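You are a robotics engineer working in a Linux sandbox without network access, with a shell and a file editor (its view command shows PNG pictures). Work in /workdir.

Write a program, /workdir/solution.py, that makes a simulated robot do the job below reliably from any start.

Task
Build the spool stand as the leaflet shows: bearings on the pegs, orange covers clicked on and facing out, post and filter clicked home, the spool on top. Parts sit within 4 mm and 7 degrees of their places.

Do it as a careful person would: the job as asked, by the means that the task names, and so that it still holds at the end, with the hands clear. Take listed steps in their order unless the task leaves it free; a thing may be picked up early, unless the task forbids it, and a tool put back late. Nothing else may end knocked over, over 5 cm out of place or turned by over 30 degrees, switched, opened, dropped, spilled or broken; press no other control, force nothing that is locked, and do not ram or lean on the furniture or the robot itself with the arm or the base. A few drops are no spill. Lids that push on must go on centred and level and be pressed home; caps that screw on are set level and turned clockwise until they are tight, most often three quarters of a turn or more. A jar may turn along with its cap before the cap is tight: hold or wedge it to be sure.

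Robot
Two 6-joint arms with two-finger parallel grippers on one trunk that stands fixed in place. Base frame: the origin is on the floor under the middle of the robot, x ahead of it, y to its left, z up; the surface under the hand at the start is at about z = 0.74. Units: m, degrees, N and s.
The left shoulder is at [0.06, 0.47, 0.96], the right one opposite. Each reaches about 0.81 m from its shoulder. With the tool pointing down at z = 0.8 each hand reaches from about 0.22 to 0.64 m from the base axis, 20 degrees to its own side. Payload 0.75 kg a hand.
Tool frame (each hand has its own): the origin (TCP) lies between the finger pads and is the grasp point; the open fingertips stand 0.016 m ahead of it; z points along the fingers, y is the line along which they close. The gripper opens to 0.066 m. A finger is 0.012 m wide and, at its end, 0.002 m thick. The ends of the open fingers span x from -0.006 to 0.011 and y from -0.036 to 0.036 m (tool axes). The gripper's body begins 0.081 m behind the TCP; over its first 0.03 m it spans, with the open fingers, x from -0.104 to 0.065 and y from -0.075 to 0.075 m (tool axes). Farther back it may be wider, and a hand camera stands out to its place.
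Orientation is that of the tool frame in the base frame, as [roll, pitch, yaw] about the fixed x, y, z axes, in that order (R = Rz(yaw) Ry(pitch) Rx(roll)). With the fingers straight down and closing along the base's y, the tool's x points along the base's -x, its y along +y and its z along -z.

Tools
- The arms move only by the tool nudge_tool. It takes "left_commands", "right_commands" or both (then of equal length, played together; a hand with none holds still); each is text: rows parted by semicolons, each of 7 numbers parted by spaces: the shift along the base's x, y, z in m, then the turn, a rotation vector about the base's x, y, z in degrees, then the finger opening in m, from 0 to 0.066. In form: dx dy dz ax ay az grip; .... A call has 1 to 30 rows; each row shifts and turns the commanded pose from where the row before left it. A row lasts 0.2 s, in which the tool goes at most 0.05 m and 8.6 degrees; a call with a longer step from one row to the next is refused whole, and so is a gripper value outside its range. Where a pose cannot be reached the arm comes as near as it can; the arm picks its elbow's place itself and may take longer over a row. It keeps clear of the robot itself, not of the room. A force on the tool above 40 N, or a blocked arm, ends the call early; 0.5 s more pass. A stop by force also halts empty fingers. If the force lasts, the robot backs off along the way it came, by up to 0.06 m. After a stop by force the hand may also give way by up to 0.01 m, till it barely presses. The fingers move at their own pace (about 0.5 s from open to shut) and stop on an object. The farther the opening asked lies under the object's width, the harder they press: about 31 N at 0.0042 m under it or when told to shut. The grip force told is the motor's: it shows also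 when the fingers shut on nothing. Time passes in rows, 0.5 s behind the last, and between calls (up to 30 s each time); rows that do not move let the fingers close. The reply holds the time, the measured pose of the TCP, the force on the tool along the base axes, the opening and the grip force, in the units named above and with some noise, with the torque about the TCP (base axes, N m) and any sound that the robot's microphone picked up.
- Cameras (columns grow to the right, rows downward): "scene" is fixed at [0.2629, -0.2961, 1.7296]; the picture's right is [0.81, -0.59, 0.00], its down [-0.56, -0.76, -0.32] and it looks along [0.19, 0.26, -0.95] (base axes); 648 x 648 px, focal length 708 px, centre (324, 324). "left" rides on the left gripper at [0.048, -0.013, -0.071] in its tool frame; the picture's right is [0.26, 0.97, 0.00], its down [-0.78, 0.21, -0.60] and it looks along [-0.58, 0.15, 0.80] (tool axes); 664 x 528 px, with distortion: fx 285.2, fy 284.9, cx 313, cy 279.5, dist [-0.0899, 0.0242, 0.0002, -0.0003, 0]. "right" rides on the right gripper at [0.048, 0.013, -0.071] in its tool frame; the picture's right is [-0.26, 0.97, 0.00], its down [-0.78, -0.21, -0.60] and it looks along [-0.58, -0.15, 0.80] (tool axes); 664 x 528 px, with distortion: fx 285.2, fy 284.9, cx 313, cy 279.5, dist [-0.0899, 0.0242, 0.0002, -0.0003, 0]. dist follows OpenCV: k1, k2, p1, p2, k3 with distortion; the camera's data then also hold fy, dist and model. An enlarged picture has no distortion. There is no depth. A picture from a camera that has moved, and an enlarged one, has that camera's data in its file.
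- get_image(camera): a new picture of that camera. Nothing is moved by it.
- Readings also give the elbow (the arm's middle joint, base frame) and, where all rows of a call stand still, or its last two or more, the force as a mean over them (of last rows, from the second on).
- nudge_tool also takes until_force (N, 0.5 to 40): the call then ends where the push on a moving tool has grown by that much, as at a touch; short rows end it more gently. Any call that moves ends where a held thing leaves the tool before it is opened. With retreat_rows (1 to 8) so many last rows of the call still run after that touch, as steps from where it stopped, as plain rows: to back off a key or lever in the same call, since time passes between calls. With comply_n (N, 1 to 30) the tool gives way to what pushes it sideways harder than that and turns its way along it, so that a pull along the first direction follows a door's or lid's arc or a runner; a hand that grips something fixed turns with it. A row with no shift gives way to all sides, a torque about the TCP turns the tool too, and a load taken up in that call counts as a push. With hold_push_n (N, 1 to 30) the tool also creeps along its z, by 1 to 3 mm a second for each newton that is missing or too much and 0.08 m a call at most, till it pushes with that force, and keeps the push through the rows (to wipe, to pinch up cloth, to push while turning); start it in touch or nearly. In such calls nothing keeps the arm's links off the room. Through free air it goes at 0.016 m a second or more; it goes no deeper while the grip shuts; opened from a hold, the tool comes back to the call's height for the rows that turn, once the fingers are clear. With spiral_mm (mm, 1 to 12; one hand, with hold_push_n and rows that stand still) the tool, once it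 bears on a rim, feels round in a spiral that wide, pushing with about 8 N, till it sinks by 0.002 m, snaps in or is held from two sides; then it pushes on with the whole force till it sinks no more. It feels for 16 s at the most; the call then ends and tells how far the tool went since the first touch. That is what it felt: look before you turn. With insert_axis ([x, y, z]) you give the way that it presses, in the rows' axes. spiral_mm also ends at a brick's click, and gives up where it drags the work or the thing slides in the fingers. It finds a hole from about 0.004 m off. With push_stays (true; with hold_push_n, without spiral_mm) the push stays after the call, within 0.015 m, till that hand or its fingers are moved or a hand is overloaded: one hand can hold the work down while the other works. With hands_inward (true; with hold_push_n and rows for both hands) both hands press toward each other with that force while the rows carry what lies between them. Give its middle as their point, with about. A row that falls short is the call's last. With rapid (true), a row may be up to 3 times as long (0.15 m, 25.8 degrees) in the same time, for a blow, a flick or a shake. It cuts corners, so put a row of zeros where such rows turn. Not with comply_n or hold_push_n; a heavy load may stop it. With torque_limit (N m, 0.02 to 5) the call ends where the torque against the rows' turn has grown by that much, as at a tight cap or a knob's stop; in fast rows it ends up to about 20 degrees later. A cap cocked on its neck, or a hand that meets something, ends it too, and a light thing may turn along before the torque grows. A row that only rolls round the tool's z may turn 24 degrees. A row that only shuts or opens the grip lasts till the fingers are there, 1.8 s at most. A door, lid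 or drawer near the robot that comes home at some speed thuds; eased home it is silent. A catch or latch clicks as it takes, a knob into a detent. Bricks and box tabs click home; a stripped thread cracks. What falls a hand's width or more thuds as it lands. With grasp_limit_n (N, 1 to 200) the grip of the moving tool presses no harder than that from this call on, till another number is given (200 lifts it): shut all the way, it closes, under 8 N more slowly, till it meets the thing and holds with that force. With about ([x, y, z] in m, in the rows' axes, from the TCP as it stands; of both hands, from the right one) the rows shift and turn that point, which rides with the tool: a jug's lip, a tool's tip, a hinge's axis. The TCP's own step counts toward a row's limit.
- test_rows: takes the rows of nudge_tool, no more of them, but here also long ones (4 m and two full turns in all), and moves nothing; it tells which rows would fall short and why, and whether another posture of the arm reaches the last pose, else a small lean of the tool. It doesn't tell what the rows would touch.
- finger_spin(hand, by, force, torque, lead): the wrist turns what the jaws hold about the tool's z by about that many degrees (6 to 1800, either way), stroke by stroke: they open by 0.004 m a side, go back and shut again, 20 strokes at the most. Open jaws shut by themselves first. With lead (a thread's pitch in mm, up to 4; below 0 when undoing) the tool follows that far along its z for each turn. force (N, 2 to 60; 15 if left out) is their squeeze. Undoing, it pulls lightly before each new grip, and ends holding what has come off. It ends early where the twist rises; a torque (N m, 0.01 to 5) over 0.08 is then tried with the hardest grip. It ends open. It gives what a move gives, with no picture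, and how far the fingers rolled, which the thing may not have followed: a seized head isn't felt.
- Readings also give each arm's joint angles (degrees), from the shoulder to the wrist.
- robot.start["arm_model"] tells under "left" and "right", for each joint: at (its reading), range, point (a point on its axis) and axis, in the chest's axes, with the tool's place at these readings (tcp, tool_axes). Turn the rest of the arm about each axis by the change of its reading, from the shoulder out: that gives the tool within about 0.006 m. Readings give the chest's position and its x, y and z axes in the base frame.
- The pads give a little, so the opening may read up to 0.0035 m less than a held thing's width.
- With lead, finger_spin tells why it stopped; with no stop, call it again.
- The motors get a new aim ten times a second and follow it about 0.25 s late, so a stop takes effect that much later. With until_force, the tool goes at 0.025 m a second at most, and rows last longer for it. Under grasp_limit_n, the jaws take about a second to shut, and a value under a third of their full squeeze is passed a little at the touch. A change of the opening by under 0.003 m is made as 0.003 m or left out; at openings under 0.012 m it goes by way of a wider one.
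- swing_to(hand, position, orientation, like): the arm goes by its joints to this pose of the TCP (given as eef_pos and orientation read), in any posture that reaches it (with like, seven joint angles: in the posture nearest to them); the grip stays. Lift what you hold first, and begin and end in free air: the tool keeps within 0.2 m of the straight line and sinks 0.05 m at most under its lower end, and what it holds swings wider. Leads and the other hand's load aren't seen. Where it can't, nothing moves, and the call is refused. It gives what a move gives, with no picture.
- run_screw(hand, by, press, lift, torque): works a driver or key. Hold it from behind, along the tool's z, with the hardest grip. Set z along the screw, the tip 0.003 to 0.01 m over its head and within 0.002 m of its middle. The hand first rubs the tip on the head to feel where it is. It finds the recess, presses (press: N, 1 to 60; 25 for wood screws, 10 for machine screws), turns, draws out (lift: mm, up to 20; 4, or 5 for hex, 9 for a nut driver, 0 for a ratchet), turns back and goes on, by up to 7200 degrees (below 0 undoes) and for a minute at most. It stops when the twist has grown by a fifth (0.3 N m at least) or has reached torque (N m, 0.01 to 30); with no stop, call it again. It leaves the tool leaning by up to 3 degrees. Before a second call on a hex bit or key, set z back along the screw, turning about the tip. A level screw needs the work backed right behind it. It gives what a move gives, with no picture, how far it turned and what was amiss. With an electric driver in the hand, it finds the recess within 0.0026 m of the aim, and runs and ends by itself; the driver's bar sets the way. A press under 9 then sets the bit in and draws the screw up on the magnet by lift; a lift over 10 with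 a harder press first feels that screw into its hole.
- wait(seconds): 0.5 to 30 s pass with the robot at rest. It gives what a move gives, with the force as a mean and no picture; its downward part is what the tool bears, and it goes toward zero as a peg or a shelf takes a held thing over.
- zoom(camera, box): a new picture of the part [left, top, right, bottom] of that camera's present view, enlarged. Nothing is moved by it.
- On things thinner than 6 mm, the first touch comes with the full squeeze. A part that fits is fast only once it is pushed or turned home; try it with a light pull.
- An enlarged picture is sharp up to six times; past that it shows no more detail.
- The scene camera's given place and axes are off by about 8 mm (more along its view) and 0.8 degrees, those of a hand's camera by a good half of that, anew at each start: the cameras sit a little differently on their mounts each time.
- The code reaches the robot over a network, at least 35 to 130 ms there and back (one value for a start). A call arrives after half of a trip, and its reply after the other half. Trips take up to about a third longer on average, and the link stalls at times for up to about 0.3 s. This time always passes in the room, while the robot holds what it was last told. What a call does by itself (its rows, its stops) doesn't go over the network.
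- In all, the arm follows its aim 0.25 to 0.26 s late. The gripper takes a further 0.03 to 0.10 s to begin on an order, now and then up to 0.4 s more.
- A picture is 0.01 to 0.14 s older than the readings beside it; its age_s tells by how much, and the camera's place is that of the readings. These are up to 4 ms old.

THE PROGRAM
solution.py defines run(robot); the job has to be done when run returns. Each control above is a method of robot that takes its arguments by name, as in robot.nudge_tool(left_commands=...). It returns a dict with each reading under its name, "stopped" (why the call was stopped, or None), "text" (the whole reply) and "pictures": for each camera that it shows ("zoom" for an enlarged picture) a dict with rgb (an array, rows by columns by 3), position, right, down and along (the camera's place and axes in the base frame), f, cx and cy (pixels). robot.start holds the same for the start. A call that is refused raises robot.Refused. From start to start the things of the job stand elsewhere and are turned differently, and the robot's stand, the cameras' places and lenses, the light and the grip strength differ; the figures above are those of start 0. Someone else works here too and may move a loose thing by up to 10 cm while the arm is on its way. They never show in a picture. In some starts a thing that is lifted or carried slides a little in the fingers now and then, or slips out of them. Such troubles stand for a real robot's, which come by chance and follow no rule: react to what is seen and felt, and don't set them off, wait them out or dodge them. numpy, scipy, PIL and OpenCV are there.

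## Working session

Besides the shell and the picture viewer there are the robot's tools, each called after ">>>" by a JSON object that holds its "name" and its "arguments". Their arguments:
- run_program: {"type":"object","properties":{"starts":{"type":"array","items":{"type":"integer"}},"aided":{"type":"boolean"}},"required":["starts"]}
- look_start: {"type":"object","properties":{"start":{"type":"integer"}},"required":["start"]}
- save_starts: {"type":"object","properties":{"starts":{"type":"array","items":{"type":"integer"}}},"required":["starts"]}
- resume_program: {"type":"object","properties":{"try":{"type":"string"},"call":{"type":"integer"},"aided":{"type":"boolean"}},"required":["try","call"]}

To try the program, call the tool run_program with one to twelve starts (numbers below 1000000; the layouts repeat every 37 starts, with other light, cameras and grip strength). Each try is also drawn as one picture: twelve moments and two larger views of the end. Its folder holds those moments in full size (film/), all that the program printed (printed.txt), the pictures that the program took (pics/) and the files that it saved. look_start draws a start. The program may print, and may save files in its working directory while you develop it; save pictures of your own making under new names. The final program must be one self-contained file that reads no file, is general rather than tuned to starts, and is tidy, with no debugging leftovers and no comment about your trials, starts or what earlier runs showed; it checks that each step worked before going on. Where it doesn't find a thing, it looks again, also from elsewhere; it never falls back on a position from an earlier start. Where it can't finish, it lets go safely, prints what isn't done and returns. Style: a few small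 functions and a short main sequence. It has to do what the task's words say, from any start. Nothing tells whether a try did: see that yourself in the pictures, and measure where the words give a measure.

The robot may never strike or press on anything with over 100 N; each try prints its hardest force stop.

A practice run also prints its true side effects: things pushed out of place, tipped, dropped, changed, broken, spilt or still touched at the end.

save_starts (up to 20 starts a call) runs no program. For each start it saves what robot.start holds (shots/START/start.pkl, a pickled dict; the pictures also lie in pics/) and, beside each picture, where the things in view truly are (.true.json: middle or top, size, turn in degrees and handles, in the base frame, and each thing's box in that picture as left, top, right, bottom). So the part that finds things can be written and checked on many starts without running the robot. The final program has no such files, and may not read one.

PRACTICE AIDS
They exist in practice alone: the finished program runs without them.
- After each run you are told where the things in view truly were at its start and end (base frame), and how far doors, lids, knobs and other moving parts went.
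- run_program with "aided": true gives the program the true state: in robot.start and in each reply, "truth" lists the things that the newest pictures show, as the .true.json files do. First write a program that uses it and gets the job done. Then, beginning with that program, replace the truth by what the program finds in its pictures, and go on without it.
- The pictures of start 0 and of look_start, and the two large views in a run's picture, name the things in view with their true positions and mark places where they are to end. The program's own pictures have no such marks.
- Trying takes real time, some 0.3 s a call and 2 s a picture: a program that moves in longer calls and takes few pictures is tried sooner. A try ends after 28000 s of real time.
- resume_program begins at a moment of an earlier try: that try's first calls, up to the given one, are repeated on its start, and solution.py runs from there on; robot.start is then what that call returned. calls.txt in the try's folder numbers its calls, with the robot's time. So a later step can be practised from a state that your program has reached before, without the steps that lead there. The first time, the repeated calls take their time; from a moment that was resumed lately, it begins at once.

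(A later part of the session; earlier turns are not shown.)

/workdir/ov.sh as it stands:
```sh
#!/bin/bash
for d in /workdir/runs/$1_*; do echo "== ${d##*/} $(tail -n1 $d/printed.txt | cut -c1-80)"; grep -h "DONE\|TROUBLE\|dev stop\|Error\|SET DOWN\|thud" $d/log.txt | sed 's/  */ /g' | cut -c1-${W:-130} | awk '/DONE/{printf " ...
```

>>> {"name": "run_program", "arguments": {"starts": [23,14,9,11,13,38,39,41,44,45,47,53], "aided": false}}

```text
start 23: the program ran to its end; ended at 2872 s after 1524 calls; force stops 0; side effects: ss spool is still touched; picture: runs/046_start23/film.png
truly, at the start (base frame, m): stand base middle [0.567, -0.162, 0.756], turned -12.0 degrees; roller frame middle [0.468, 0.049, 0.75], turned 177.0 degrees; ball bearing middle [0.583, 0.247, 0.755], turned -87.0 degrees; ball bearing middle [0.585, 0.195, 0.755], turned -87.0 degrees; roller frame middle [0.702, 0.154, 0.75], turned -89.0 degrees; ball bearing middle [0.587, 0.143, 0.755], turned -87.0 degrees; ball bearing middle [0.59, 0.091, 0.755], turned -87.0 degrees; small spool middle [0.513, -0.374, 0.817], turned -5.0 degrees; frame cover middle [0.403, -0.078, 0.744], turned 8.0 degrees; frame cover middle [0.41, 0.212, 0.744], turned -29.0 degrees; guide post middle [0.353, -0.211, 0.78], turned -91.0 degrees; dust filter middle [0.367, -0.344, 0.751], turned 34.0 degrees; post holder middle [0.353, -0.211, 0.749], turned -91.0 degrees; bearing rack middle [0.586, 0.169, 0.748], turned -87.0 degrees
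truly, at the end (base frame, m): stand base middle [0.537, -0.182, 0.756], turned 3.0 degrees; roller frame middle [0.557, -0.158, 0.779], turned 93.0 degrees; ball bearing middle [0.56, -0.198, 0.789], turned -84.0 degrees; ball bearing middle [0.556, -0.118, 0.789], turned -86.0 degrees; roller frame middle [0.515, -0.16, 0.779], turned -87.0 degrees; ball bearing middle [0.512, -0.121, 0.789], turned -86.0 degrees; ball bearing middle [0.516, -0.2, 0.789], turned -85.0 degrees; small spool middle [0.244, 0.096, 0.76], turned -18.0 degrees; frame cover middle [0.567, -0.157, 0.788], turned 93.0 degrees; frame cover middle [0.505, -0.161, 0.788], turned 93.0 degrees; guide post middle [0.541, -0.255, 0.79], turned -177.0 degrees; dust filter middle [0.541, -0.255, 0.831], turned -177.0 degrees; post holder middle [0.353, -0.211, 0.749], turned -91.0 degrees; spool chock middle [0.513, -0.374, 0.75], turned -95.0 degrees; red tape gun middle [0.514, 0.549, 0.769], turned 10.0 degrees
truly, parts that move: brown carton right wall turns from 90 (shut) to 0 (open) degrees: 2 at the start, 2 to 2 on the way, 2 at the end; brown carton right bottom flap turns from 90 (shut) to 0 (open) degrees: -0 at the start, -0 to -0 on the way, -0 at the end
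Trying again: the frame had to be dragged within reach first.
Trying again: the base is not where it was.
Trying again: the spool has to be taken in another way.
Trying again: the base is not where it was.
Trying again: a spool is not in sight.
Trying again: a spool is not in sight.
Trying again: a spool is not in sight.
Trying again: a spool is not in sight.
Trying again: a spool is not in sight.
Trying again: a spool is not in sight.
Trying again: a spool is not in sight.
Not done: spool.

start 14: the simulator could not run this start; take another

start 9: the program ran to its end; ended at 1884 s after 937 calls; force stops 0; side effects: none; picture: runs/046_start9/film.png
truly, at the start (base frame, m): stand base middle [0.473, -0.193, 0.756], turned -121.0 degrees; roller frame middle [0.655, 0.148, 0.75], turned 94.0 degrees; ball bearing middle [0.498, 0.134, 0.755], turned -89.0 degrees; ball bearing middle [0.498, 0.082, 0.755], turned -89.0 degrees; roller frame middle [0.384, 0.046, 0.75], turned 12.0 degrees; ball bearing middle [0.499, 0.03, 0.755], turned -89.0 degrees; ball bearing middle [0.5, -0.022, 0.755], turned -89.0 degrees; small spool middle [0.515, -0.355, 0.817], turned 1.0 degrees; frame cover middle [0.314, -0.087, 0.744], turned -80.0 degrees; frame cover middle [0.412, 0.277, 0.744], turned 11.0 degrees; guide post middle [0.268, -0.203, 0.78], turned -83.0 degrees; dust filter middle [0.309, -0.44, 0.751], turned 102.0 degrees; post holder middle [0.268, -0.203, 0.749], turned -83.0 degrees; spool chock middle [0.515, -0.355, 0.75], turned -90.0 degrees; bearing rack middle [0.499, 0.056, 0.748], turned -89.0 degrees; leaflet middle [0.734, -0.224, 0.873], turned -92.0 degrees
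truly, at the end (base frame, m): stand base middle [0.471, -0.196, 0.756], turned -120.0 degrees; roller frame middle [0.501, -0.189, 0.779], turned 150.0 degrees; ball bearing middle [0.444, -0.206, 0.789], turned -44.0 degrees; ball bearing middle [0.513, -0.247, 0.789], turned 161.0 degrees; roller frame middle [0.48, -0.225, 0.779], turned -30.0 degrees; ball bearing middle [0.467, -0.168, 0.789], turned -29.0 degrees; ball bearing middle [0.536, -0.209, 0.789], turned -31.0 degrees; small spool middle [0.49, -0.207, 0.859], turned 145.0 degrees; frame cover middle [0.506, -0.181, 0.788], turned -30.0 degrees; frame cover middle [0.474, -0.234, 0.788], turned 150.0 degrees; guide post middle [0.407, -0.159, 0.79], turned -121.0 degrees; dust filter middle [0.407, -0.159, 0.831], turned -121.0 degrees; red tape gun middle [0.414, 0.499, 0.769], turned 10.0 degrees; post holder middle [0.268, -0.203, 0.749], turned -83.0 degrees; spool chock middle [0.515, -0.355, 0.75], turned -90.0 degrees; brown carton right bottom flap middle [0.287, 0.705, 0.744], turned to -0.0 degrees (shut 90.0, open 0.0)
truly, parts that move: brown carton right bottom flap turns from 90 (shut) to 0 (open) degrees: -0 at the start, -0 to -0 on the way, -0 at the end
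The spool stand is built.

start 11: the program ran to its end; ended at 1996 s after 969 calls; force stops 0; side effects: none; picture: runs/046_start11/film.png
truly, at the start (base frame, m): stand base middle [0.383, -0.115, 0.756], turned 89.0 degrees; roller frame middle [0.536, 0.338, 0.75], turned 112.0 degrees; ball bearing middle [0.49, 0.225, 0.755], turned -90.0 degrees; ball bearing middle [0.49, 0.173, 0.755], turned -90.0 degrees; roller frame middle [0.552, 0.086, 0.75], turned 94.0 degrees; ball bearing middle [0.49, 0.121, 0.755], turned -90.0 degrees; ball bearing middle [0.49, 0.069, 0.755], turned -90.0 degrees; small spool middle [0.47, -0.326, 0.817], turned -1.0 degrees; frame cover middle [0.392, 0.089, 0.744], turned 51.0 degrees; frame cover middle [0.302, 0.197, 0.744], turned 150.0 degrees; guide post middle [0.301, -0.276, 0.78], turned -96.0 degrees; dust filter middle [0.399, -0.254, 0.751], turned -16.0 degrees; post holder middle [0.301, -0.276, 0.749], turned -96.0 degrees; bearing rack middle [0.49, 0.147, 0.748], turned -90.0 degrees; spool chock middle [0.47, -0.326, 0.75], turned -91.0 degrees
truly, at the end (base frame, m): stand base middle [0.382, -0.118, 0.756], turned 89.0 degrees; roller frame middle [0.36, -0.097, 0.779], turned 179.0 degrees; ball bearing middle [0.4, -0.096, 0.789], turned -4.0 degrees; ball bearing middle [0.32, -0.094, 0.789], turned 5.0 degrees; roller frame middle [0.359, -0.138, 0.779], turned -1.0 degrees; ball bearing middle [0.319, -0.138, 0.789], turned -175.0 degrees; ball bearing middle [0.399, -0.14, 0.789], turned 1.0 degrees; small spool middle [0.36, -0.118, 0.859], turned 1.0 degrees; frame cover middle [0.359, -0.148, 0.788], turned 179.0 degrees; frame cover middle [0.36, -0.086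, 0.788], turned 179.0 degrees; guide post middle [0.455, -0.119, 0.79], turned -91.0 degrees; dust filter middle [0.455, -0.119, 0.831], turned 88.0 degrees; post holder middle [0.301, -0.276, 0.749], turned -96.0 degrees; red tape gun middle [0.414, 0.549, 0.769], turned 10.0 degrees; spool chock middle [0.469, -0.326, 0.75], turned -91.0 degrees; bearing rack middle [0.491, 0.147, 0.748], turned -90.0 degrees
truly, parts that move: brown carton right top flap turns from 90 (shut) to 0 (open) degrees: -0 at the start, -0 to -0 on the way, -0 at the end; brown carton right bottom flap turns from 90 (shut) to 0 (open) degrees: -0 at the start, -0 to -0 on the way, -0 at the end
Trying again: the filter has to be taken in another way.
The spool stand is built.

start 13: the program ran to its end; ended at 1771 s after 884 calls; force stops 0; side effects: none; picture: runs/046_start13/film.png
truly, at the start (base frame, m): stand base middle [0.419, -0.113, 0.756], turned 3.0 degrees; roller frame middle [0.593, -0.109, 0.75], turned 171.0 degrees; ball bearing middle [0.553, 0.228, 0.755], turned -69.0 degrees; ball bearing middle [0.572, 0.179, 0.755], turned -69.0 degrees; roller frame middle [0.441, 0.356, 0.75], turned 176.0 degrees; ball bearing middle [0.59, 0.131, 0.755], turned -69.0 degrees; ball bearing middle [0.609, 0.082, 0.755], turned -69.0 degrees; small spool middle [0.44, -0.345, 0.817], turned -9.0 degrees; frame cover middle [0.378, 0.026, 0.744], turned -177.0 degrees; frame cover middle [0.435, 0.215, 0.744], turned 94.0 degrees; guide post middle [0.279, -0.243, 0.78], turned -72.0 degrees; dust filter middle [0.282, -0.335, 0.751], turned 57.0 degrees; bearing rack middle [0.581, 0.155, 0.748], turned -69.0 degrees; post holder middle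 [0.279, -0.243, 0.749], turned -72.0 degrees; spool chock middle [0.44, -0.345, 0.75], turned -99.0 degrees; red tape gun middle [0.414, 0.549, 0.769], turned 10.0 degrees
truly, at the end (base frame, m): stand base middle [0.417, -0.114, 0.756], turned 2.0 degrees; roller frame middle [0.395, -0.093, 0.779], turned -88.0 degrees; ball bearing middle [0.439, -0.131, 0.789], turned -85.0 degrees; ball bearing middle [0.437, -0.051, 0.789], turned -87.0 degrees; roller frame middle [0.436, -0.091, 0.779], turned 92.0 degrees; ball bearing middle [0.392, -0.053, 0.789], turned -90.0 degrees; ball bearing middle [0.395, -0.132, 0.789], turned -91.0 degrees; small spool middle [0.416, -0.092, 0.859], turned -159.0 degrees; frame cover middle [0.385, -0.093, 0.788], turned 92.0 degrees; frame cover middle [0.447, -0.091, 0.788], turned 92.0 degrees; guide post middle [0.419, -0.188, 0.79], turned -178.0 degrees; dust filter middle [0.419, -0.188, 0.831], turned -178.0 degrees; post holder middle [0.279, -0.243, 0.749], turned -72.0 degrees; spool chock middle [0.44, -0.345, 0.75], turned -99.0 degrees; red tape gun middle [0.414, 0.549, 0.769], turned 10.0 degrees
The spool stand is built.

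start 38: the program ran to its end; ended at 2157 s after 1119 calls; force stops 1, the hardest at 46 N; side effects: none; picture: runs/046_start38/film.png
truly, at the start (base frame, m): stand base middle [0.529, -0.16, 0.756], turned 177.0 degrees; roller frame middle [0.311, -0.109, 0.75], turned -16.0 degrees; ball bearing middle [0.481, 0.252, 0.755], turned -68.0 degrees; ball bearing middle [0.5, 0.204, 0.755], turned -68.0 degrees; roller frame middle [0.324, 0.319, 0.75], turned -98.0 degrees; ball bearing middle [0.52, 0.156, 0.755], turned -68.0 degrees; ball bearing middle [0.539, 0.108, 0.755], turned -68.0 degrees; small spool middle [0.434, -0.36, 0.817], turned 17.0 degrees; frame cover middle [0.497, -0.007, 0.744], turned 170.0 degrees; frame cover middle [0.354, 0.129, 0.744], turned 154.0 degrees; guide post middle [0.318, -0.262, 0.78], turned -97.0 degrees; dust filter middle [0.287, -0.351, 0.751], turned 174.0 degrees; post holder middle [0.318, -0.262, 0.749], turned -97.0 degrees; spool chock middle [0.434, -0.36, 0.75], turned -73.0 degrees; bearing rack middle [0.51, 0.18, 0.748], turned -68.0 degrees; leaflet middle [0.731, -0.12, 0.873], turned -91.0 degrees
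truly, at the end (base frame, m): stand base middle [0.536, -0.158, 0.756], turned 177.0 degrees; roller frame middle [0.514, -0.18, 0.779], turned -93.0 degrees; ball bearing middle [0.515, -0.139, 0.789], turned 103.0 degrees; ball bearing middle [0.511, -0.219, 0.789], turned -98.0 degrees; roller frame middle [0.556, -0.182, 0.779], turned 87.0 degrees; ball bearing middle [0.555, -0.222, 0.789], turned -91.0 degrees; ball bearing middle [0.56, -0.142, 0.789], turned -96.0 degrees; small spool middle [0.536, -0.181, 0.859], turned -94.0 degrees; frame cover middle [0.566, -0.183, 0.788], turned 87.0 degrees; frame cover middle [0.504, -0.179, 0.788], turned -93.0 degrees; guide post middle [0.541, -0.085, 0.79], turned -3.0 degrees; dust filter middle [0.541, -0.085, 0.831], turned 177.0 degrees; post holder middle [0.318, -0.262, 0.749], turned -96.0 degrees; spool chock middle [0.434, -0.36, 0.75], turned -73.0 degrees; red tape gun middle [0.414, 0.549, 0.769], turned 10.0 degrees; bearing rack middle [0.51, 0.18, 0.748], turned -68.0 degrees
truly, parts that move: brown carton right top flap turns from 90 (shut) to 0 (open) degrees: -0 at the start, -0 to -0 on the way, -0 at the end; brown carton right bottom flap turns from 90 (shut) to 0 (open) degrees: -0 at the start, -0 to -0 on the way, -0 at the end
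Trying again: the frame is not where it was.
Trying again: the frame is not where it was.
Trying again: the right arm was stopped: stopped in row 3 (right hand): the force on the tool passed its limit at 46 N (the readings are from after the stop); the commanded pose is now the measured one.
The spool stand is built.

start 39: the program did not end by itself; ended at 1293 s after 592 calls; force stops 0; side effects: none; picture: runs/046_start39/film.png
truly, at the start (base frame, m): stand base middle [0.514, -0.238, 0.756], turned 97.0 degrees; roller frame middle [0.574, -0.04, 0.75], turned 105.0 degrees; ball bearing middle [0.419, 0.12, 0.755], turned -86.0 degrees; ball bearing middle [0.423, 0.069, 0.755], turned -86.0 degrees; roller frame middle [0.461, 0.246, 0.75], turned -86.0 degrees; ball bearing middle [0.427, 0.017, 0.755], turned -86.0 degrees; ball bearing middle [0.431, -0.035, 0.755], turned -86.0 degrees; small spool middle [0.575, -0.397, 0.817], turned -18.0 degrees; frame cover middle [0.338, -0.242, 0.744], turned -30.0 degrees; frame cover middle [0.325, 0.073, 0.744], turned -92.0 degrees; guide post middle [0.34, -0.359, 0.78], turned -127.0 degrees; dust filter middle [0.394, -0.517, 0.751], turned 115.0 degrees; post holder middle [0.34, -0.359, 0.749], turned -127.0 degrees; bearing rack middle [0.425, 0.043, 0.748], turned -86.0 degrees; spool chock middle [0.575, -0.397, 0.75], turned -108.0 degrees
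truly, at the end (base frame, m): stand base middle [0.514, -0.239, 0.756], turned 97.0 degrees; roller frame middle [0.494, -0.262, 0.779], turned 7.0 degrees; ball bearing middle [0.529, -0.215, 0.789], turned 26.0 degrees; ball bearing middle [0.449, -0.225, 0.789], turned 10.0 degrees; roller frame middle [0.489, -0.221, 0.779], turned -173.0 degrees; ball bearing middle [0.427, 0.018, 0.755], turned -86.0 degrees; ball bearing middle [0.455, -0.269, 0.789], turned 12.0 degrees; small spool middle [0.575, -0.397, 0.817], turned -18.0 degrees; frame cover middle [0.338, -0.242, 0.744], turned -30.0 degrees; frame cover middle [0.488, -0.211, 0.788], turned 7.0 degrees; guide post middle [0.34, -0.359, 0.78], turned -127.0 degrees; dust filter middle [0.394, -0.517, 0.751], turned 115.0 degrees; post holder middle [0.34, -0.359, 0.749], turned -127.0 degrees; spool chock middle [0.575, -0.397, 0.75], turned -108.0 degrees; bearing rack middle [0.425, 0.044, 0.748], turned -86.0 degrees; red tape gun middle [0.464, 0.449, 0.769], turned 10.0 degrees
truly, parts that move: brown carton right bottom flap turns from 90 (shut) to 0 (open) degrees: -0 at the start, -0 to -0 on the way, -0 at the end; brown carton back bottom flap turns from 90 (shut) to 0 (open) degrees: 0 at the start, 0 to 0 on the way, 0 at the end; brown carton right wall turns from 90 (shut) to 0 (open) degrees: 2 at the start, 2 to 2 on the way, 2 at the end; brown carton right top flap turns from 90 (shut) to 0 (open) degrees: -0 at the start, -0 to -0 on the way, -0 at the end
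Trying again: the frame is not where it was.

start 41: the program did not end by itself; ended at 112 s after 46 calls; force stops 0; side effects: none; picture: runs/046_start41/film.png
truly, at the start (base frame, m): stand base middle [0.475, -0.204, 0.756], turned 149.0 degrees; roller frame middle [0.56, 0.026, 0.75], turned -13.0 degrees; ball bearing middle [0.416, 0.127, 0.755], turned -110.0 degrees; ball bearing middle [0.398, 0.078, 0.755], turned -110.0 degrees; roller frame middle [0.473, 0.243, 0.75], turned -131.0 degrees; ball bearing middle [0.38, 0.03, 0.755], turned -110.0 degrees; ball bearing middle [0.362, -0.019, 0.755], turned -110.0 degrees; small spool middle [0.386, -0.484, 0.817], turned -36.0 degrees; frame cover middle [0.246, -0.159, 0.744], turned -84.0 degrees; frame cover middle [0.244, 0.121, 0.744], turned 89.0 degrees; guide post middle [0.289, -0.339, 0.78], turned -74.0 degrees; dust filter middle [0.32, -0.183, 0.751], turned -169.0 degrees; bearing rack middle [0.389, 0.054, 0.748], turned -110.0 degrees; post holder middle [0.289, -0.339, 0.749], turned -74.0 degrees; spool chock middle [0.386, -0.484, 0.75], turned -126.0 degrees; red tape gun middle [0.414, 0.449, 0.769], turned 10.0 degrees
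truly, at the end (base frame, m): stand base middle [0.475, -0.204, 0.756], turned 149.0 degrees; roller frame middle [0.56, 0.026, 0.75], turned -13.0 degrees; ball bearing middle [0.416, 0.127, 0.755], turned -110.0 degrees; ball bearing middle [0.398, 0.078, 0.755], turned -110.0 degrees; roller frame middle [0.473, 0.243, 0.75], turned -131.0 degrees; ball bearing middle [0.38, 0.03, 0.755], turned -110.0 degrees; ball bearing middle [0.362, -0.019, 0.755], turned -110.0 degrees; small spool middle [0.386, -0.484, 0.817], turned -36.0 degrees; frame cover middle [0.246, -0.159, 0.744], turned -84.0 degrees; frame cover middle [0.244, 0.121, 0.744], turned 89.0 degrees; guide post middle [0.289, -0.339, 0.78], turned -74.0 degrees; dust filter middle [0.32, -0.183, 0.751], turned -169.0 degrees; red tape gun middle [0.414, 0.449, 0.769], turned 10.0 degrees; post holder middle [0.289, -0.339, 0.749], turned -74.0 degrees; spool chock middle [0.386, -0.484, 0.75], turned -126.0 degrees; brown carton right bottom flap middle [0.287, 0.655, 0.744], turned to -0.0 degrees (shut 90.0, open 0.0)
truly, parts that move: brown carton right bottom flap turns from 90 (shut) to 0 (open) degrees: -0 at the start, -0 to -0 on the way, -0 at the end

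start 44: the program did not end by itself; ended at 152 s after 51 calls; force stops 0; side effects: none; picture: runs/046_start44/film.png
truly, at the start (base frame, m): stand base middle [0.349, -0.263, 0.756], turned 8.0 degrees; roller frame middle [0.392, -0.044, 0.75], turned -87.0 degrees; ball bearing middle [0.466, 0.035, 0.755], turned -85.0 degrees; ball bearing middle [0.471, -0.017, 0.755], turned -85.0 degrees; roller frame middle [0.406, 0.135, 0.75], turned -30.0 degrees; ball bearing middle [0.475, -0.069, 0.755], turned -85.0 degrees; ball bearing middle [0.48, -0.121, 0.755], turned -85.0 degrees; small spool middle [0.431, -0.471, 0.817], turned -6.0 degrees; frame cover middle [0.509, -0.277, 0.744], turned -104.0 degrees; frame cover middle [0.282, -0.059, 0.744], turned 120.0 degrees; guide post middle [0.3, -0.445, 0.78], turned -76.0 degrees; dust filter middle [0.55, -0.49, 0.751], turned -27.0 degrees; bearing rack middle [0.473, -0.043, 0.748], turned -85.0 degrees; spool chock middle [0.431, -0.471, 0.75], turned -96.0 degrees; post holder middle [0.3, -0.445, 0.749], turned -76.0 degrees; leaflet middle [0.76, -0.262, 0.873], turned -72.0 degrees
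truly, at the end (base frame, m): stand base middle [0.349, -0.263, 0.756], turned 8.0 degrees; roller frame middle [0.392, -0.044, 0.75], turned -87.0 degrees; ball bearing middle [0.466, 0.035, 0.755], turned -85.0 degrees; ball bearing middle [0.471, -0.017, 0.755], turned -85.0 degrees; roller frame middle [0.406, 0.135, 0.75], turned -30.0 degrees; ball bearing middle [0.475, -0.069, 0.755], turned -85.0 degrees; ball bearing middle [0.48, -0.121, 0.755], turned -85.0 degrees; small spool middle [0.431, -0.471, 0.817], turned -6.0 degrees; frame cover middle [0.509, -0.277, 0.744], turned -104.0 degrees; frame cover middle [0.282, -0.059, 0.744], turned 120.0 degrees; guide post middle [0.3, -0.445, 0.78], turned -76.0 degrees; dust filter middle [0.55, -0.49, 0.751], turned -27.0 degrees; post holder middle [0.3, -0.445, 0.749], turned -76.0 degrees; spool chock middle [0.431, -0.471, 0.75], turned -96.0 degrees; red tape gun middle [0.414, 0.399, 0.769], turned 10.0 degrees; brown carton back wall middle [0.37, 0.635, 0.751], turned to 178.0 degrees (shut 90.0, open 0.0)
truly, parts that move: brown carton back wall turns from 90 (shut) to 0 (open) degrees: 178 at the start, 178 to 178 on the way, 178 at the end; brown carton right wall turns from 90 (shut) to 0 (open) degrees: 2 at the start, 2 to 2 on the way, 2 at the end; brown carton right bottom flap turns from 90 (shut) to 0 (open) degrees: -0 at the start, -0 to -0 on the way, -0 at the end; brown carton back top flap turns from 90 (shut) to 0 (open) degrees: 0 at the start, 0 to 0 on the way, 0 at the end

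start 45: the program ran to its end; ended at 2021 s after 1010 calls; force stops 0; side effects: none; picture: runs/046_start45/film.png
truly, at the start (base frame, m): stand base middle [0.494, -0.167, 0.756], turned 33.0 degrees; roller frame middle [0.575, 0.083, 0.75], turned 80.0 degrees; ball bearing middle [0.508, 0.146, 0.755], turned -90.0 degrees; ball bearing middle [0.508, 0.094, 0.755], turned -90.0 degrees; roller frame middle [0.391, 0.022, 0.75], turned 157.0 degrees; ball bearing middle [0.508, 0.042, 0.755], turned -90.0 degrees; ball bearing middle [0.507, -0.01, 0.755], turned -90.0 degrees; small spool middle [0.369, -0.418, 0.817], turned 16.0 degrees; frame cover middle [0.437, 0.193, 0.744], turned -98.0 degrees; frame cover middle [0.297, 0.063, 0.744], turned 85.0 degrees; guide post middle [0.315, -0.278, 0.78], turned -86.0 degrees; dust filter middle [0.287, -0.168, 0.751], turned -148.0 degrees; post holder middle [0.315, -0.278, 0.749], turned -86.0 degrees; spool chock middle [0.369, -0.418, 0.75], turned -74.0 degrees; bearing rack middle [0.508, 0.068, 0.748], turned -90.0 degrees
truly, at the end (base frame, m): stand base middle [0.495, -0.166, 0.756], turned 32.0 degrees; roller frame middle [0.465, -0.158, 0.779], turned -58.0 degrees; ball bearing middle [0.522, -0.169, 0.788], turned -56.0 degrees; ball bearing middle [0.481, -0.101, 0.789], turned -49.0 degrees; roller frame middle [0.5, -0.136, 0.779], turned 122.0 degrees; ball bearing middle [0.443, -0.125, 0.789], turned -64.0 degrees; ball bearing middle [0.485, -0.193, 0.789], turned -57.0 degrees; small spool middle [0.483, -0.146, 0.859], turned 131.0 degrees; frame cover middle [0.456, -0.163, 0.788], turned 122.0 degrees; frame cover middle [0.509, -0.13, 0.788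], turned 122.0 degrees; guide post middle [0.533, -0.228, 0.79], turned -148.0 degrees; dust filter middle [0.533, -0.228, 0.831], turned 32.0 degrees; spool chock middle [0.369, -0.418, 0.75], turned -74.0 degrees; post holder middle [0.315, -0.278, 0.749], turned -86.0 degrees; red tape gun middle [0.414, 0.499, 0.769], turned 10.0 degrees; brown carton right bottom flap middle [0.287, 0.705, 0.744], turned to -0.0 degrees (shut 90.0, open 0.0)
truly, parts that move: brown carton right bottom flap turns from 90 (shut) to 0 (open) degrees: -0 at the start, -0 to -0 on the way, -0 at the end
Trying again: the frame is not where it was.
The spool stand is built.

start 47: the program ran to its end; ended at 2082 s after 1043 calls; force stops 0; side effects: none; picture: runs/046_start47/film.png
truly, at the start (base frame, m): stand base middle [0.543, -0.252, 0.756], turned 23.0 degrees; roller frame middle [0.367, -0.291, 0.75], turned -80.0 degrees; ball bearing middle [0.515, 0.122, 0.755], turned -91.0 degrees; ball bearing middle [0.514, 0.07, 0.755], turned -91.0 degrees; roller frame middle [0.354, -0.144, 0.75], turned -20.0 degrees; ball bearing middle [0.512, 0.018, 0.755], turned -91.0 degrees; ball bearing middle [0.511, -0.034, 0.755], turned -91.0 degrees; small spool middle [0.383, -0.521, 0.817], turned 16.0 degrees; frame cover middle [0.406, 0.011, 0.744], turned -167.0 degrees; frame cover middle [0.334, 0.19, 0.744], turned -114.0 degrees; guide post middle [0.322, -0.402, 0.78], turned -94.0 degrees; dust filter middle [0.295, -0.276, 0.751], turned 88.0 degrees; bearing rack middle [0.513, 0.044, 0.748], turned -91.0 degrees; post holder middle [0.322, -0.402, 0.749], turned -94.0 degrees; red tape gun middle [0.464, 0.399, 0.769], turned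 10.0 degrees
truly, at the end (base frame, m): stand base middle [0.544, -0.251, 0.756], turned 22.0 degrees; roller frame middle [0.517, -0.238, 0.779], turned -68.0 degrees; ball bearing middle [0.571, -0.259, 0.789], turned -70.0 degrees; ball bearing middle [0.542, -0.185, 0.789], turned -57.0 degrees; roller frame middle [0.555, -0.223, 0.779], turned 112.0 degrees; ball bearing middle [0.53, -0.276, 0.789], turned -65.0 degrees; ball bearing middle [0.5, -0.202, 0.789], turned 109.0 degrees; small spool middle [0.538, -0.23, 0.859], turned -103.0 degrees; frame cover middle [0.507, -0.242, 0.788], turned 112.0 degrees; frame cover middle [0.565, -0.219, 0.788], turned -68.0 degrees; guide post middle [0.572, -0.32, 0.79], turned -158.0 degrees; dust filter middle [0.572, -0.32, 0.831], turned -158.0 degrees; post holder middle [0.324, -0.402, 0.749], turned -94.0 degrees; red tape gun middle [0.464, 0.399, 0.769], turned 10.0 degrees; spool chock middle [0.383, -0.521, 0.75], turned -74.0 degrees; brown carton right bottom flap middle [0.338, 0.605, 0.744], turned to -0.0 degrees (shut 90.0, open 0.0)
truly, parts that move: brown carton right bottom flap turns from 90 (shut) to 0 (open) degrees: -0 at the start, -0 to -0 on the way, -0 at the end; brown carton back bottom flap turns from 90 (shut) to 0 (open) degrees: 0 at the start, 0 to 0 on the way, 0 at the end; brown carton right wall turns from 90 (shut) to 0 (open) degrees: 2 at the start, 2 to 2 on the way, 2 at the end
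The spool stand is built.

start 53: the program ran to its end; ended at 2930 s after 1405 calls; force stops 0; side effects: none; picture: runs/046_start53/film.png
truly, at the start (base frame, m): stand base middle [0.485, -0.295, 0.756], turned 85.0 degrees; roller frame middle [0.457, -0.138, 0.75], turned -118.0 degrees; ball bearing middle [0.594, -0.009, 0.755], turned -108.0 degrees; ball bearing middle [0.578, -0.059, 0.755], turned -108.0 degrees; roller frame middle [0.578, 0.16, 0.75], turned 2.0 degrees; ball bearing middle [0.562, -0.108, 0.755], turned -108.0 degrees; ball bearing middle [0.545, -0.157, 0.755], turned -108.0 degrees; small spool middle [0.549, -0.522, 0.817], turned -5.0 degrees; frame cover middle [0.339, -0.129, 0.744], turned 29.0 degrees; frame cover middle [0.325, -0.012, 0.744], turned -173.0 degrees; guide post middle [0.452, -0.423, 0.78], turned -95.0 degrees; dust filter middle [0.347, -0.249, 0.751], turned 83.0 degrees; post holder middle [0.452, -0.423, 0.749], turned -95.0 degrees; spool chock middle [0.549, -0.522, 0.75], turned -95.0 degrees; bearing rack middle [0.57, -0.083, 0.748], turned -108.0 degrees; leaflet middle [0.772, -0.302, 0.873], turned -82.0 degrees
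truly, at the end (base frame, m): stand base middle [0.486, -0.295, 0.756], turned 85.0 degrees; roller frame middle [0.465, -0.272, 0.779], turned 175.0 degrees; ball bearing middle [0.502, -0.319, 0.789], turned 175.0 degrees; ball bearing middle [0.422, -0.311, 0.789], turned -180.0 degrees; roller frame middle [0.462, -0.313, 0.779], turned -5.0 degrees; ball bearing middle [0.426, -0.267, 0.789], turned -2.0 degrees; ball bearing middle [0.505, -0.274, 0.789], turned 175.0 degrees; small spool middle [0.464, -0.293, 0.859], turned 6.0 degrees; frame cover middle [0.466, -0.262, 0.788], turned -5.0 degrees; frame cover middle [0.461, -0.324, 0.788], turned 175.0 degrees; guide post middle [0.559, -0.301, 0.79], turned -95.0 degrees; dust filter middle [0.559, -0.301, 0.831], turned 85.0 degrees; red tape gun middle [0.464, 0.399, 0.769], turned 10.0 degrees; post holder middle [0.453, -0.423, 0.749], turned -94.0 degrees; brown carton right bottom flap middle [0.338, 0.605, 0.744], turned to -0.0 degrees (shut 90.0, open 0.0); brown carton back bottom flap middle [0.334, 0.635, 0.751], turned to 0.0 degrees (shut 90.0, open 0.0)
truly, parts that move: brown carton right bottom flap turns from 90 (shut) to 0 (open) degrees: -0 at the start, -0 to -0 on the way, -0 at the end; brown carton back bottom flap turns from 90 (shut) to 0 (open) degrees: 0 at the start, 0 to 0 on the way, 0 at the end; brown carton right wall turns from 90 (shut) to 0 (open) degrees: 2 at the start, 2 to 2 on the way, 2 at the end; brown carton right top flap turns from 90 (shut) to 0 (open) degrees: -0 at the start, -0 to -0 on the way, -0 at the end; brown carton back wall turns from 90 (shut) to 0 (open) degrees: 178 at the start, 178 to 178 on the way, 178 at the end
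Trying again: the cover is not where it was.
Trying again: the base is not where it was.
Trying again: the base is not where it was.
Trying again: the base is not where it was.
Trying again: a filter is not in sight.
Trying again: a filter is not in sight.
Trying again: a filter is not in sight.
Trying again: a filter is not in sight.
Trying again: a filter is not in sight.
Trying again: a filter is not in sight.
The spool stand is built.
```

```bash
cd /workdir && free -m | head -2 && for s in 39 41 44 14; do echo "== $s"; ls runs/046_start$s 2>/dev/null | sed 's/[0-9_]*\././' | sort | uniq -c | tr '\n' ' '; tail -n 3 runs/046_start$s/printed.txt; tail -n 4 runs/046_start$s/log.txt | cut -c1-200; tail -n 2 runs/046_start$s/calls.txt; done 2>&1; ls -l --time-style=full-iso runs/046_*/log.txt | awk '{print $7,$9}'; dmesg 2>/dev/null | tail -5; ls runs/046_start23/pics | wc -l
```

```text
               total        used        free      shared  buff/cache   available
Mem:            3984         303        3728          13         153        3681
== 39
      1 calls.txt     134 f.jpg       1 film       1 film.png       1 log.txt       1 moves.txt     121 obs.pkl       1 pics       1 printed.txt       1 solution.py       5 state_done.pkl       6 state_held.pkl       6 state_in.pkl       2 state_survey.pkl       2 sur.pkl Trying again: the frame is not where it was.
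 589   215  slide right [ 472.8 -260.5  812. ] miss [-0.3  0.4 -0.3 -0.2  0.1  0.1] F [-11.2  -5.9   0.9]
 590   215  slide right [ 472.8 -260.3  805. ] miss [ 0.6  0.2  0.5 -0.1 -0.   0.2] F [1.6 1.8 3.5]
 590   215  settle right True miss [ 0.6  0.2  0.5 -0.1 -0.   0.2] F [1.6 1.8 3.5]
 591   217  grip right 0 15.9 F [0.8 1.8 3.2]
591 1260.4 s nudge_tool
592 1292.6 s nudge_tool
== 41
      1 calls.txt      11 f.jpg       1 film       1 film.png       1 log.txt       1 moves.txt       1 pics       1 printed.txt       1 solution.py       1 sur.pkl   44    48   fit f010 close bea 0.28
  45    48  travel left [299.3 390.6 996.9] miss [ 1.7 -1.   2.1 -0.3  0.1 -0.1] q [ 19. -18. 120.  -1.  78.  18.]
  46    48   recognise bearing [408. 135. 755.] -> 0.89 [408. 135. 755.] up [-0. -0.  1.] x [-0.6  0.8]
  46    48   fit f011 close bea 0.28
45 112.4 s nudge_tool
46 112.4 s zoom
== 44
      1 calls.txt      12 f.jpg       1 film       1 film.png       1 log.txt       1 moves.txt       1 pics       1 printed.txt       1 solution.py       1 state_survey.pkl       1 sur.pkl   50    62  travel right [ 305.1 -388.6 1000.3] miss [-0.3 -3.4 -0.4 -0.4 -0.1 -0.2] q [ 19. -19. 121.  -2.  77.  18.]
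  51    62   recognise post in its holder [ 296. -449.  777.] -> 0.75 [ 296. -449.  777.] up [ 0. -0.  1.] x [-0.2  1. ]
  51    62   fit f012 close pos 0.62
  51    62 SURVEY base[ 348. -268.  758.] choc[ 428. -478.  750.] spoo[ 428. -478.  817.] leaf[ 767. -272.  872.] rack[477. -48. 746.] fram[410. 132. 750.] fram[394. -48. 750.] cove[ 509. -284.  745.]
50 152.2 s nudge_tool
51 152.3 s zoom
== 14
     12 f.jpg       1 log.txt       1 moves.txt       1 pics       1 printed.txt       1 solution.py       1 state_survey.pkl       1 sur.pkl   46    68  travel right [ 309.  -380.6 1000.5] miss [ 0.8 -0.9 -2.9 -0.4  0.5 -0.2] q [ 20. -17. 120.  -1.  76.  19.]
  47    69   recognise post in its holder [ 332. -353.  777.] -> 0.86 [ 332. -353.  777.] up [-0.  0.  1.] x [0.1 1. ]
  47    69   fit f012 close pos 0.50
  47    69 SURVEY base[ 557. -167.  758.] choc[ 537. -423.  750.] spoo[ 537. -423.  817.] leaf[767. -99. 872.] rack[456. 110. 746.] fram[581. 249. 750.] fram[ 351. -161.  750.] cove[310. 118. 745.] co
tail: cannot open 'runs/046_start14/calls.txt' for reading: No such file or directory
22:03:21.325100782 runs/046_start11/log.txt
22:00:09.499988732 runs/046_start13/log.txt
21:16:04.628997103 runs/046_start14/log.txt
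22:23:22.142130314 runs/046_start23/log.txt
22:06:40.025108045 runs/046_start38/log.txt
21:44:44.293059956 runs/046_start39/log.txt
21:13:01.244990401 runs/046_start41/log.txt
21:16:19.564997649 runs/046_start44/log.txt
22:06:00.769106610 runs/046_start45/log.txt
22:04:38.657103609 runs/046_start47/log.txt
22:18:47.845134646 runs/046_start53/log.txt
22:03:09.441100348 runs/046_start9/log.txt
1118
```

```bash
cd /workdir && W=110 ./ov.sh 046 2>/dev/null
```

```text
== 046_start11 The spool stand is built.
0:132 1:208 2:302 3:385 4:460 5:545 6:637 7:718 8:773 
 793 269 SET DOWN right
 793 269 TROUBLE the filter has to be taken in another way < fetch < g
9:917 10:966 
== 046_start13 The spool stand is built.
0:113 1:196 2:288 3:384 4:461 5:528 6:610 7:687 8:736 9:835 10:881 
== 046_start14 

== 046_start23 Not done: spool.
0:136 
 155 207 TROUBLE the frame had to be dragged within reach first < drag < drag
1:263 2:354 3:546 4:672 5:771 6:847 7:936 8:989 9:1086 
1102 392 TROUBLE the base is not where it was < sight_stand < offer
1137 401 SET DOWN right
1137 401 TROUBLE the spool has to be taken in another way < fetch < g
1199 409 TROUBLE the base is not where it was < sight_stand < offer
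1209 410 SET DOWN right
1248 417 TROUBLE a spool is not in sight < pick_one < fetch
1294 424 TROUBLE a spool is not in sight < pick_one < fetch
1340 430 TROUBLE a spool is not in sight < pick_one < fetch
1386 438 TROUBLE a spool is not in sight < pick_one < fetch
1432 445 TROUBLE a spool is not in sight < pick_one < fetch
1478 452 TROUBLE a spool is not in sight < pick_one < fetch
1524 459 TROUBLE a spool is not in sight < pick_one < fetch

== 046_start38 The spool stand is built.
 51 93 TROUBLE the frame is not where it was < approach < take
0:175 
 206 133 TROUBLE the frame is not where it was < approach < take
1:302 2:396 3:476 4:565 5:652 6:767 7:874 8:927 
 935 277 TROUBLE the right arm was stopped: stopped in row 3 (right hand): the force on the tool passed its li
9:1062 10:1117 
== 046_start39 Trying again: the frame is not where it was.
 50 99 TROUBLE the frame is not where it was < approach < take
0:168 1:241 2:339 3:418 4:501 
== 046_start41 

== 046_start44 

== 046_start45 The spool stand is built.
0:128 
 156 114 TROUBLE the frame is not where it was < approach < take
1:264 2:347 3:446 4:524 5:621 6:722 7:800 8:850 9:941 10:1007 
== 046_start47 The spool stand is built.
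0:135 1:236 2:333 3:425 4:564 5:638 6:734 7:818 8:868 9:989 10:1040 
== 046_start53 The spool stand is built.
0:136 1:238 2:340 3:418 4:517 5:582 6:667 
 670 278 TROUBLE the cover is not where it was < approach < take
7:804 8:849 
 866 318 TROUBLE the base is not where it was < sight_stand < offer
 900 320 TROUBLE the base is not where it was < sight_stand < offer
 934 322 TROUBLE the base is not where it was < sight_stand < offer
 945 322 SET DOWN right
 988 336 TROUBLE a filter is not in sight < pick_one < fetch
1038 349 TROUBLE a filter is not in sight < pick_one < fetch
1088 361 TROUBLE a filter is not in sight < pick_one < fetch
1138 374 TROUBLE a filter is not in sight < pick_one < fetch
1188 388 TROUBLE a filter is not in sight < pick_one < fetch
1238 401 TROUBLE a filter is not in sight < pick_one < fetch
9:1357 10:1402 
== 046_start9 The spool stand is built.
0:119 1:237 2:330 3:431 4:507 5:600 6:686 7:769 8:816 9:881 10:934 
```

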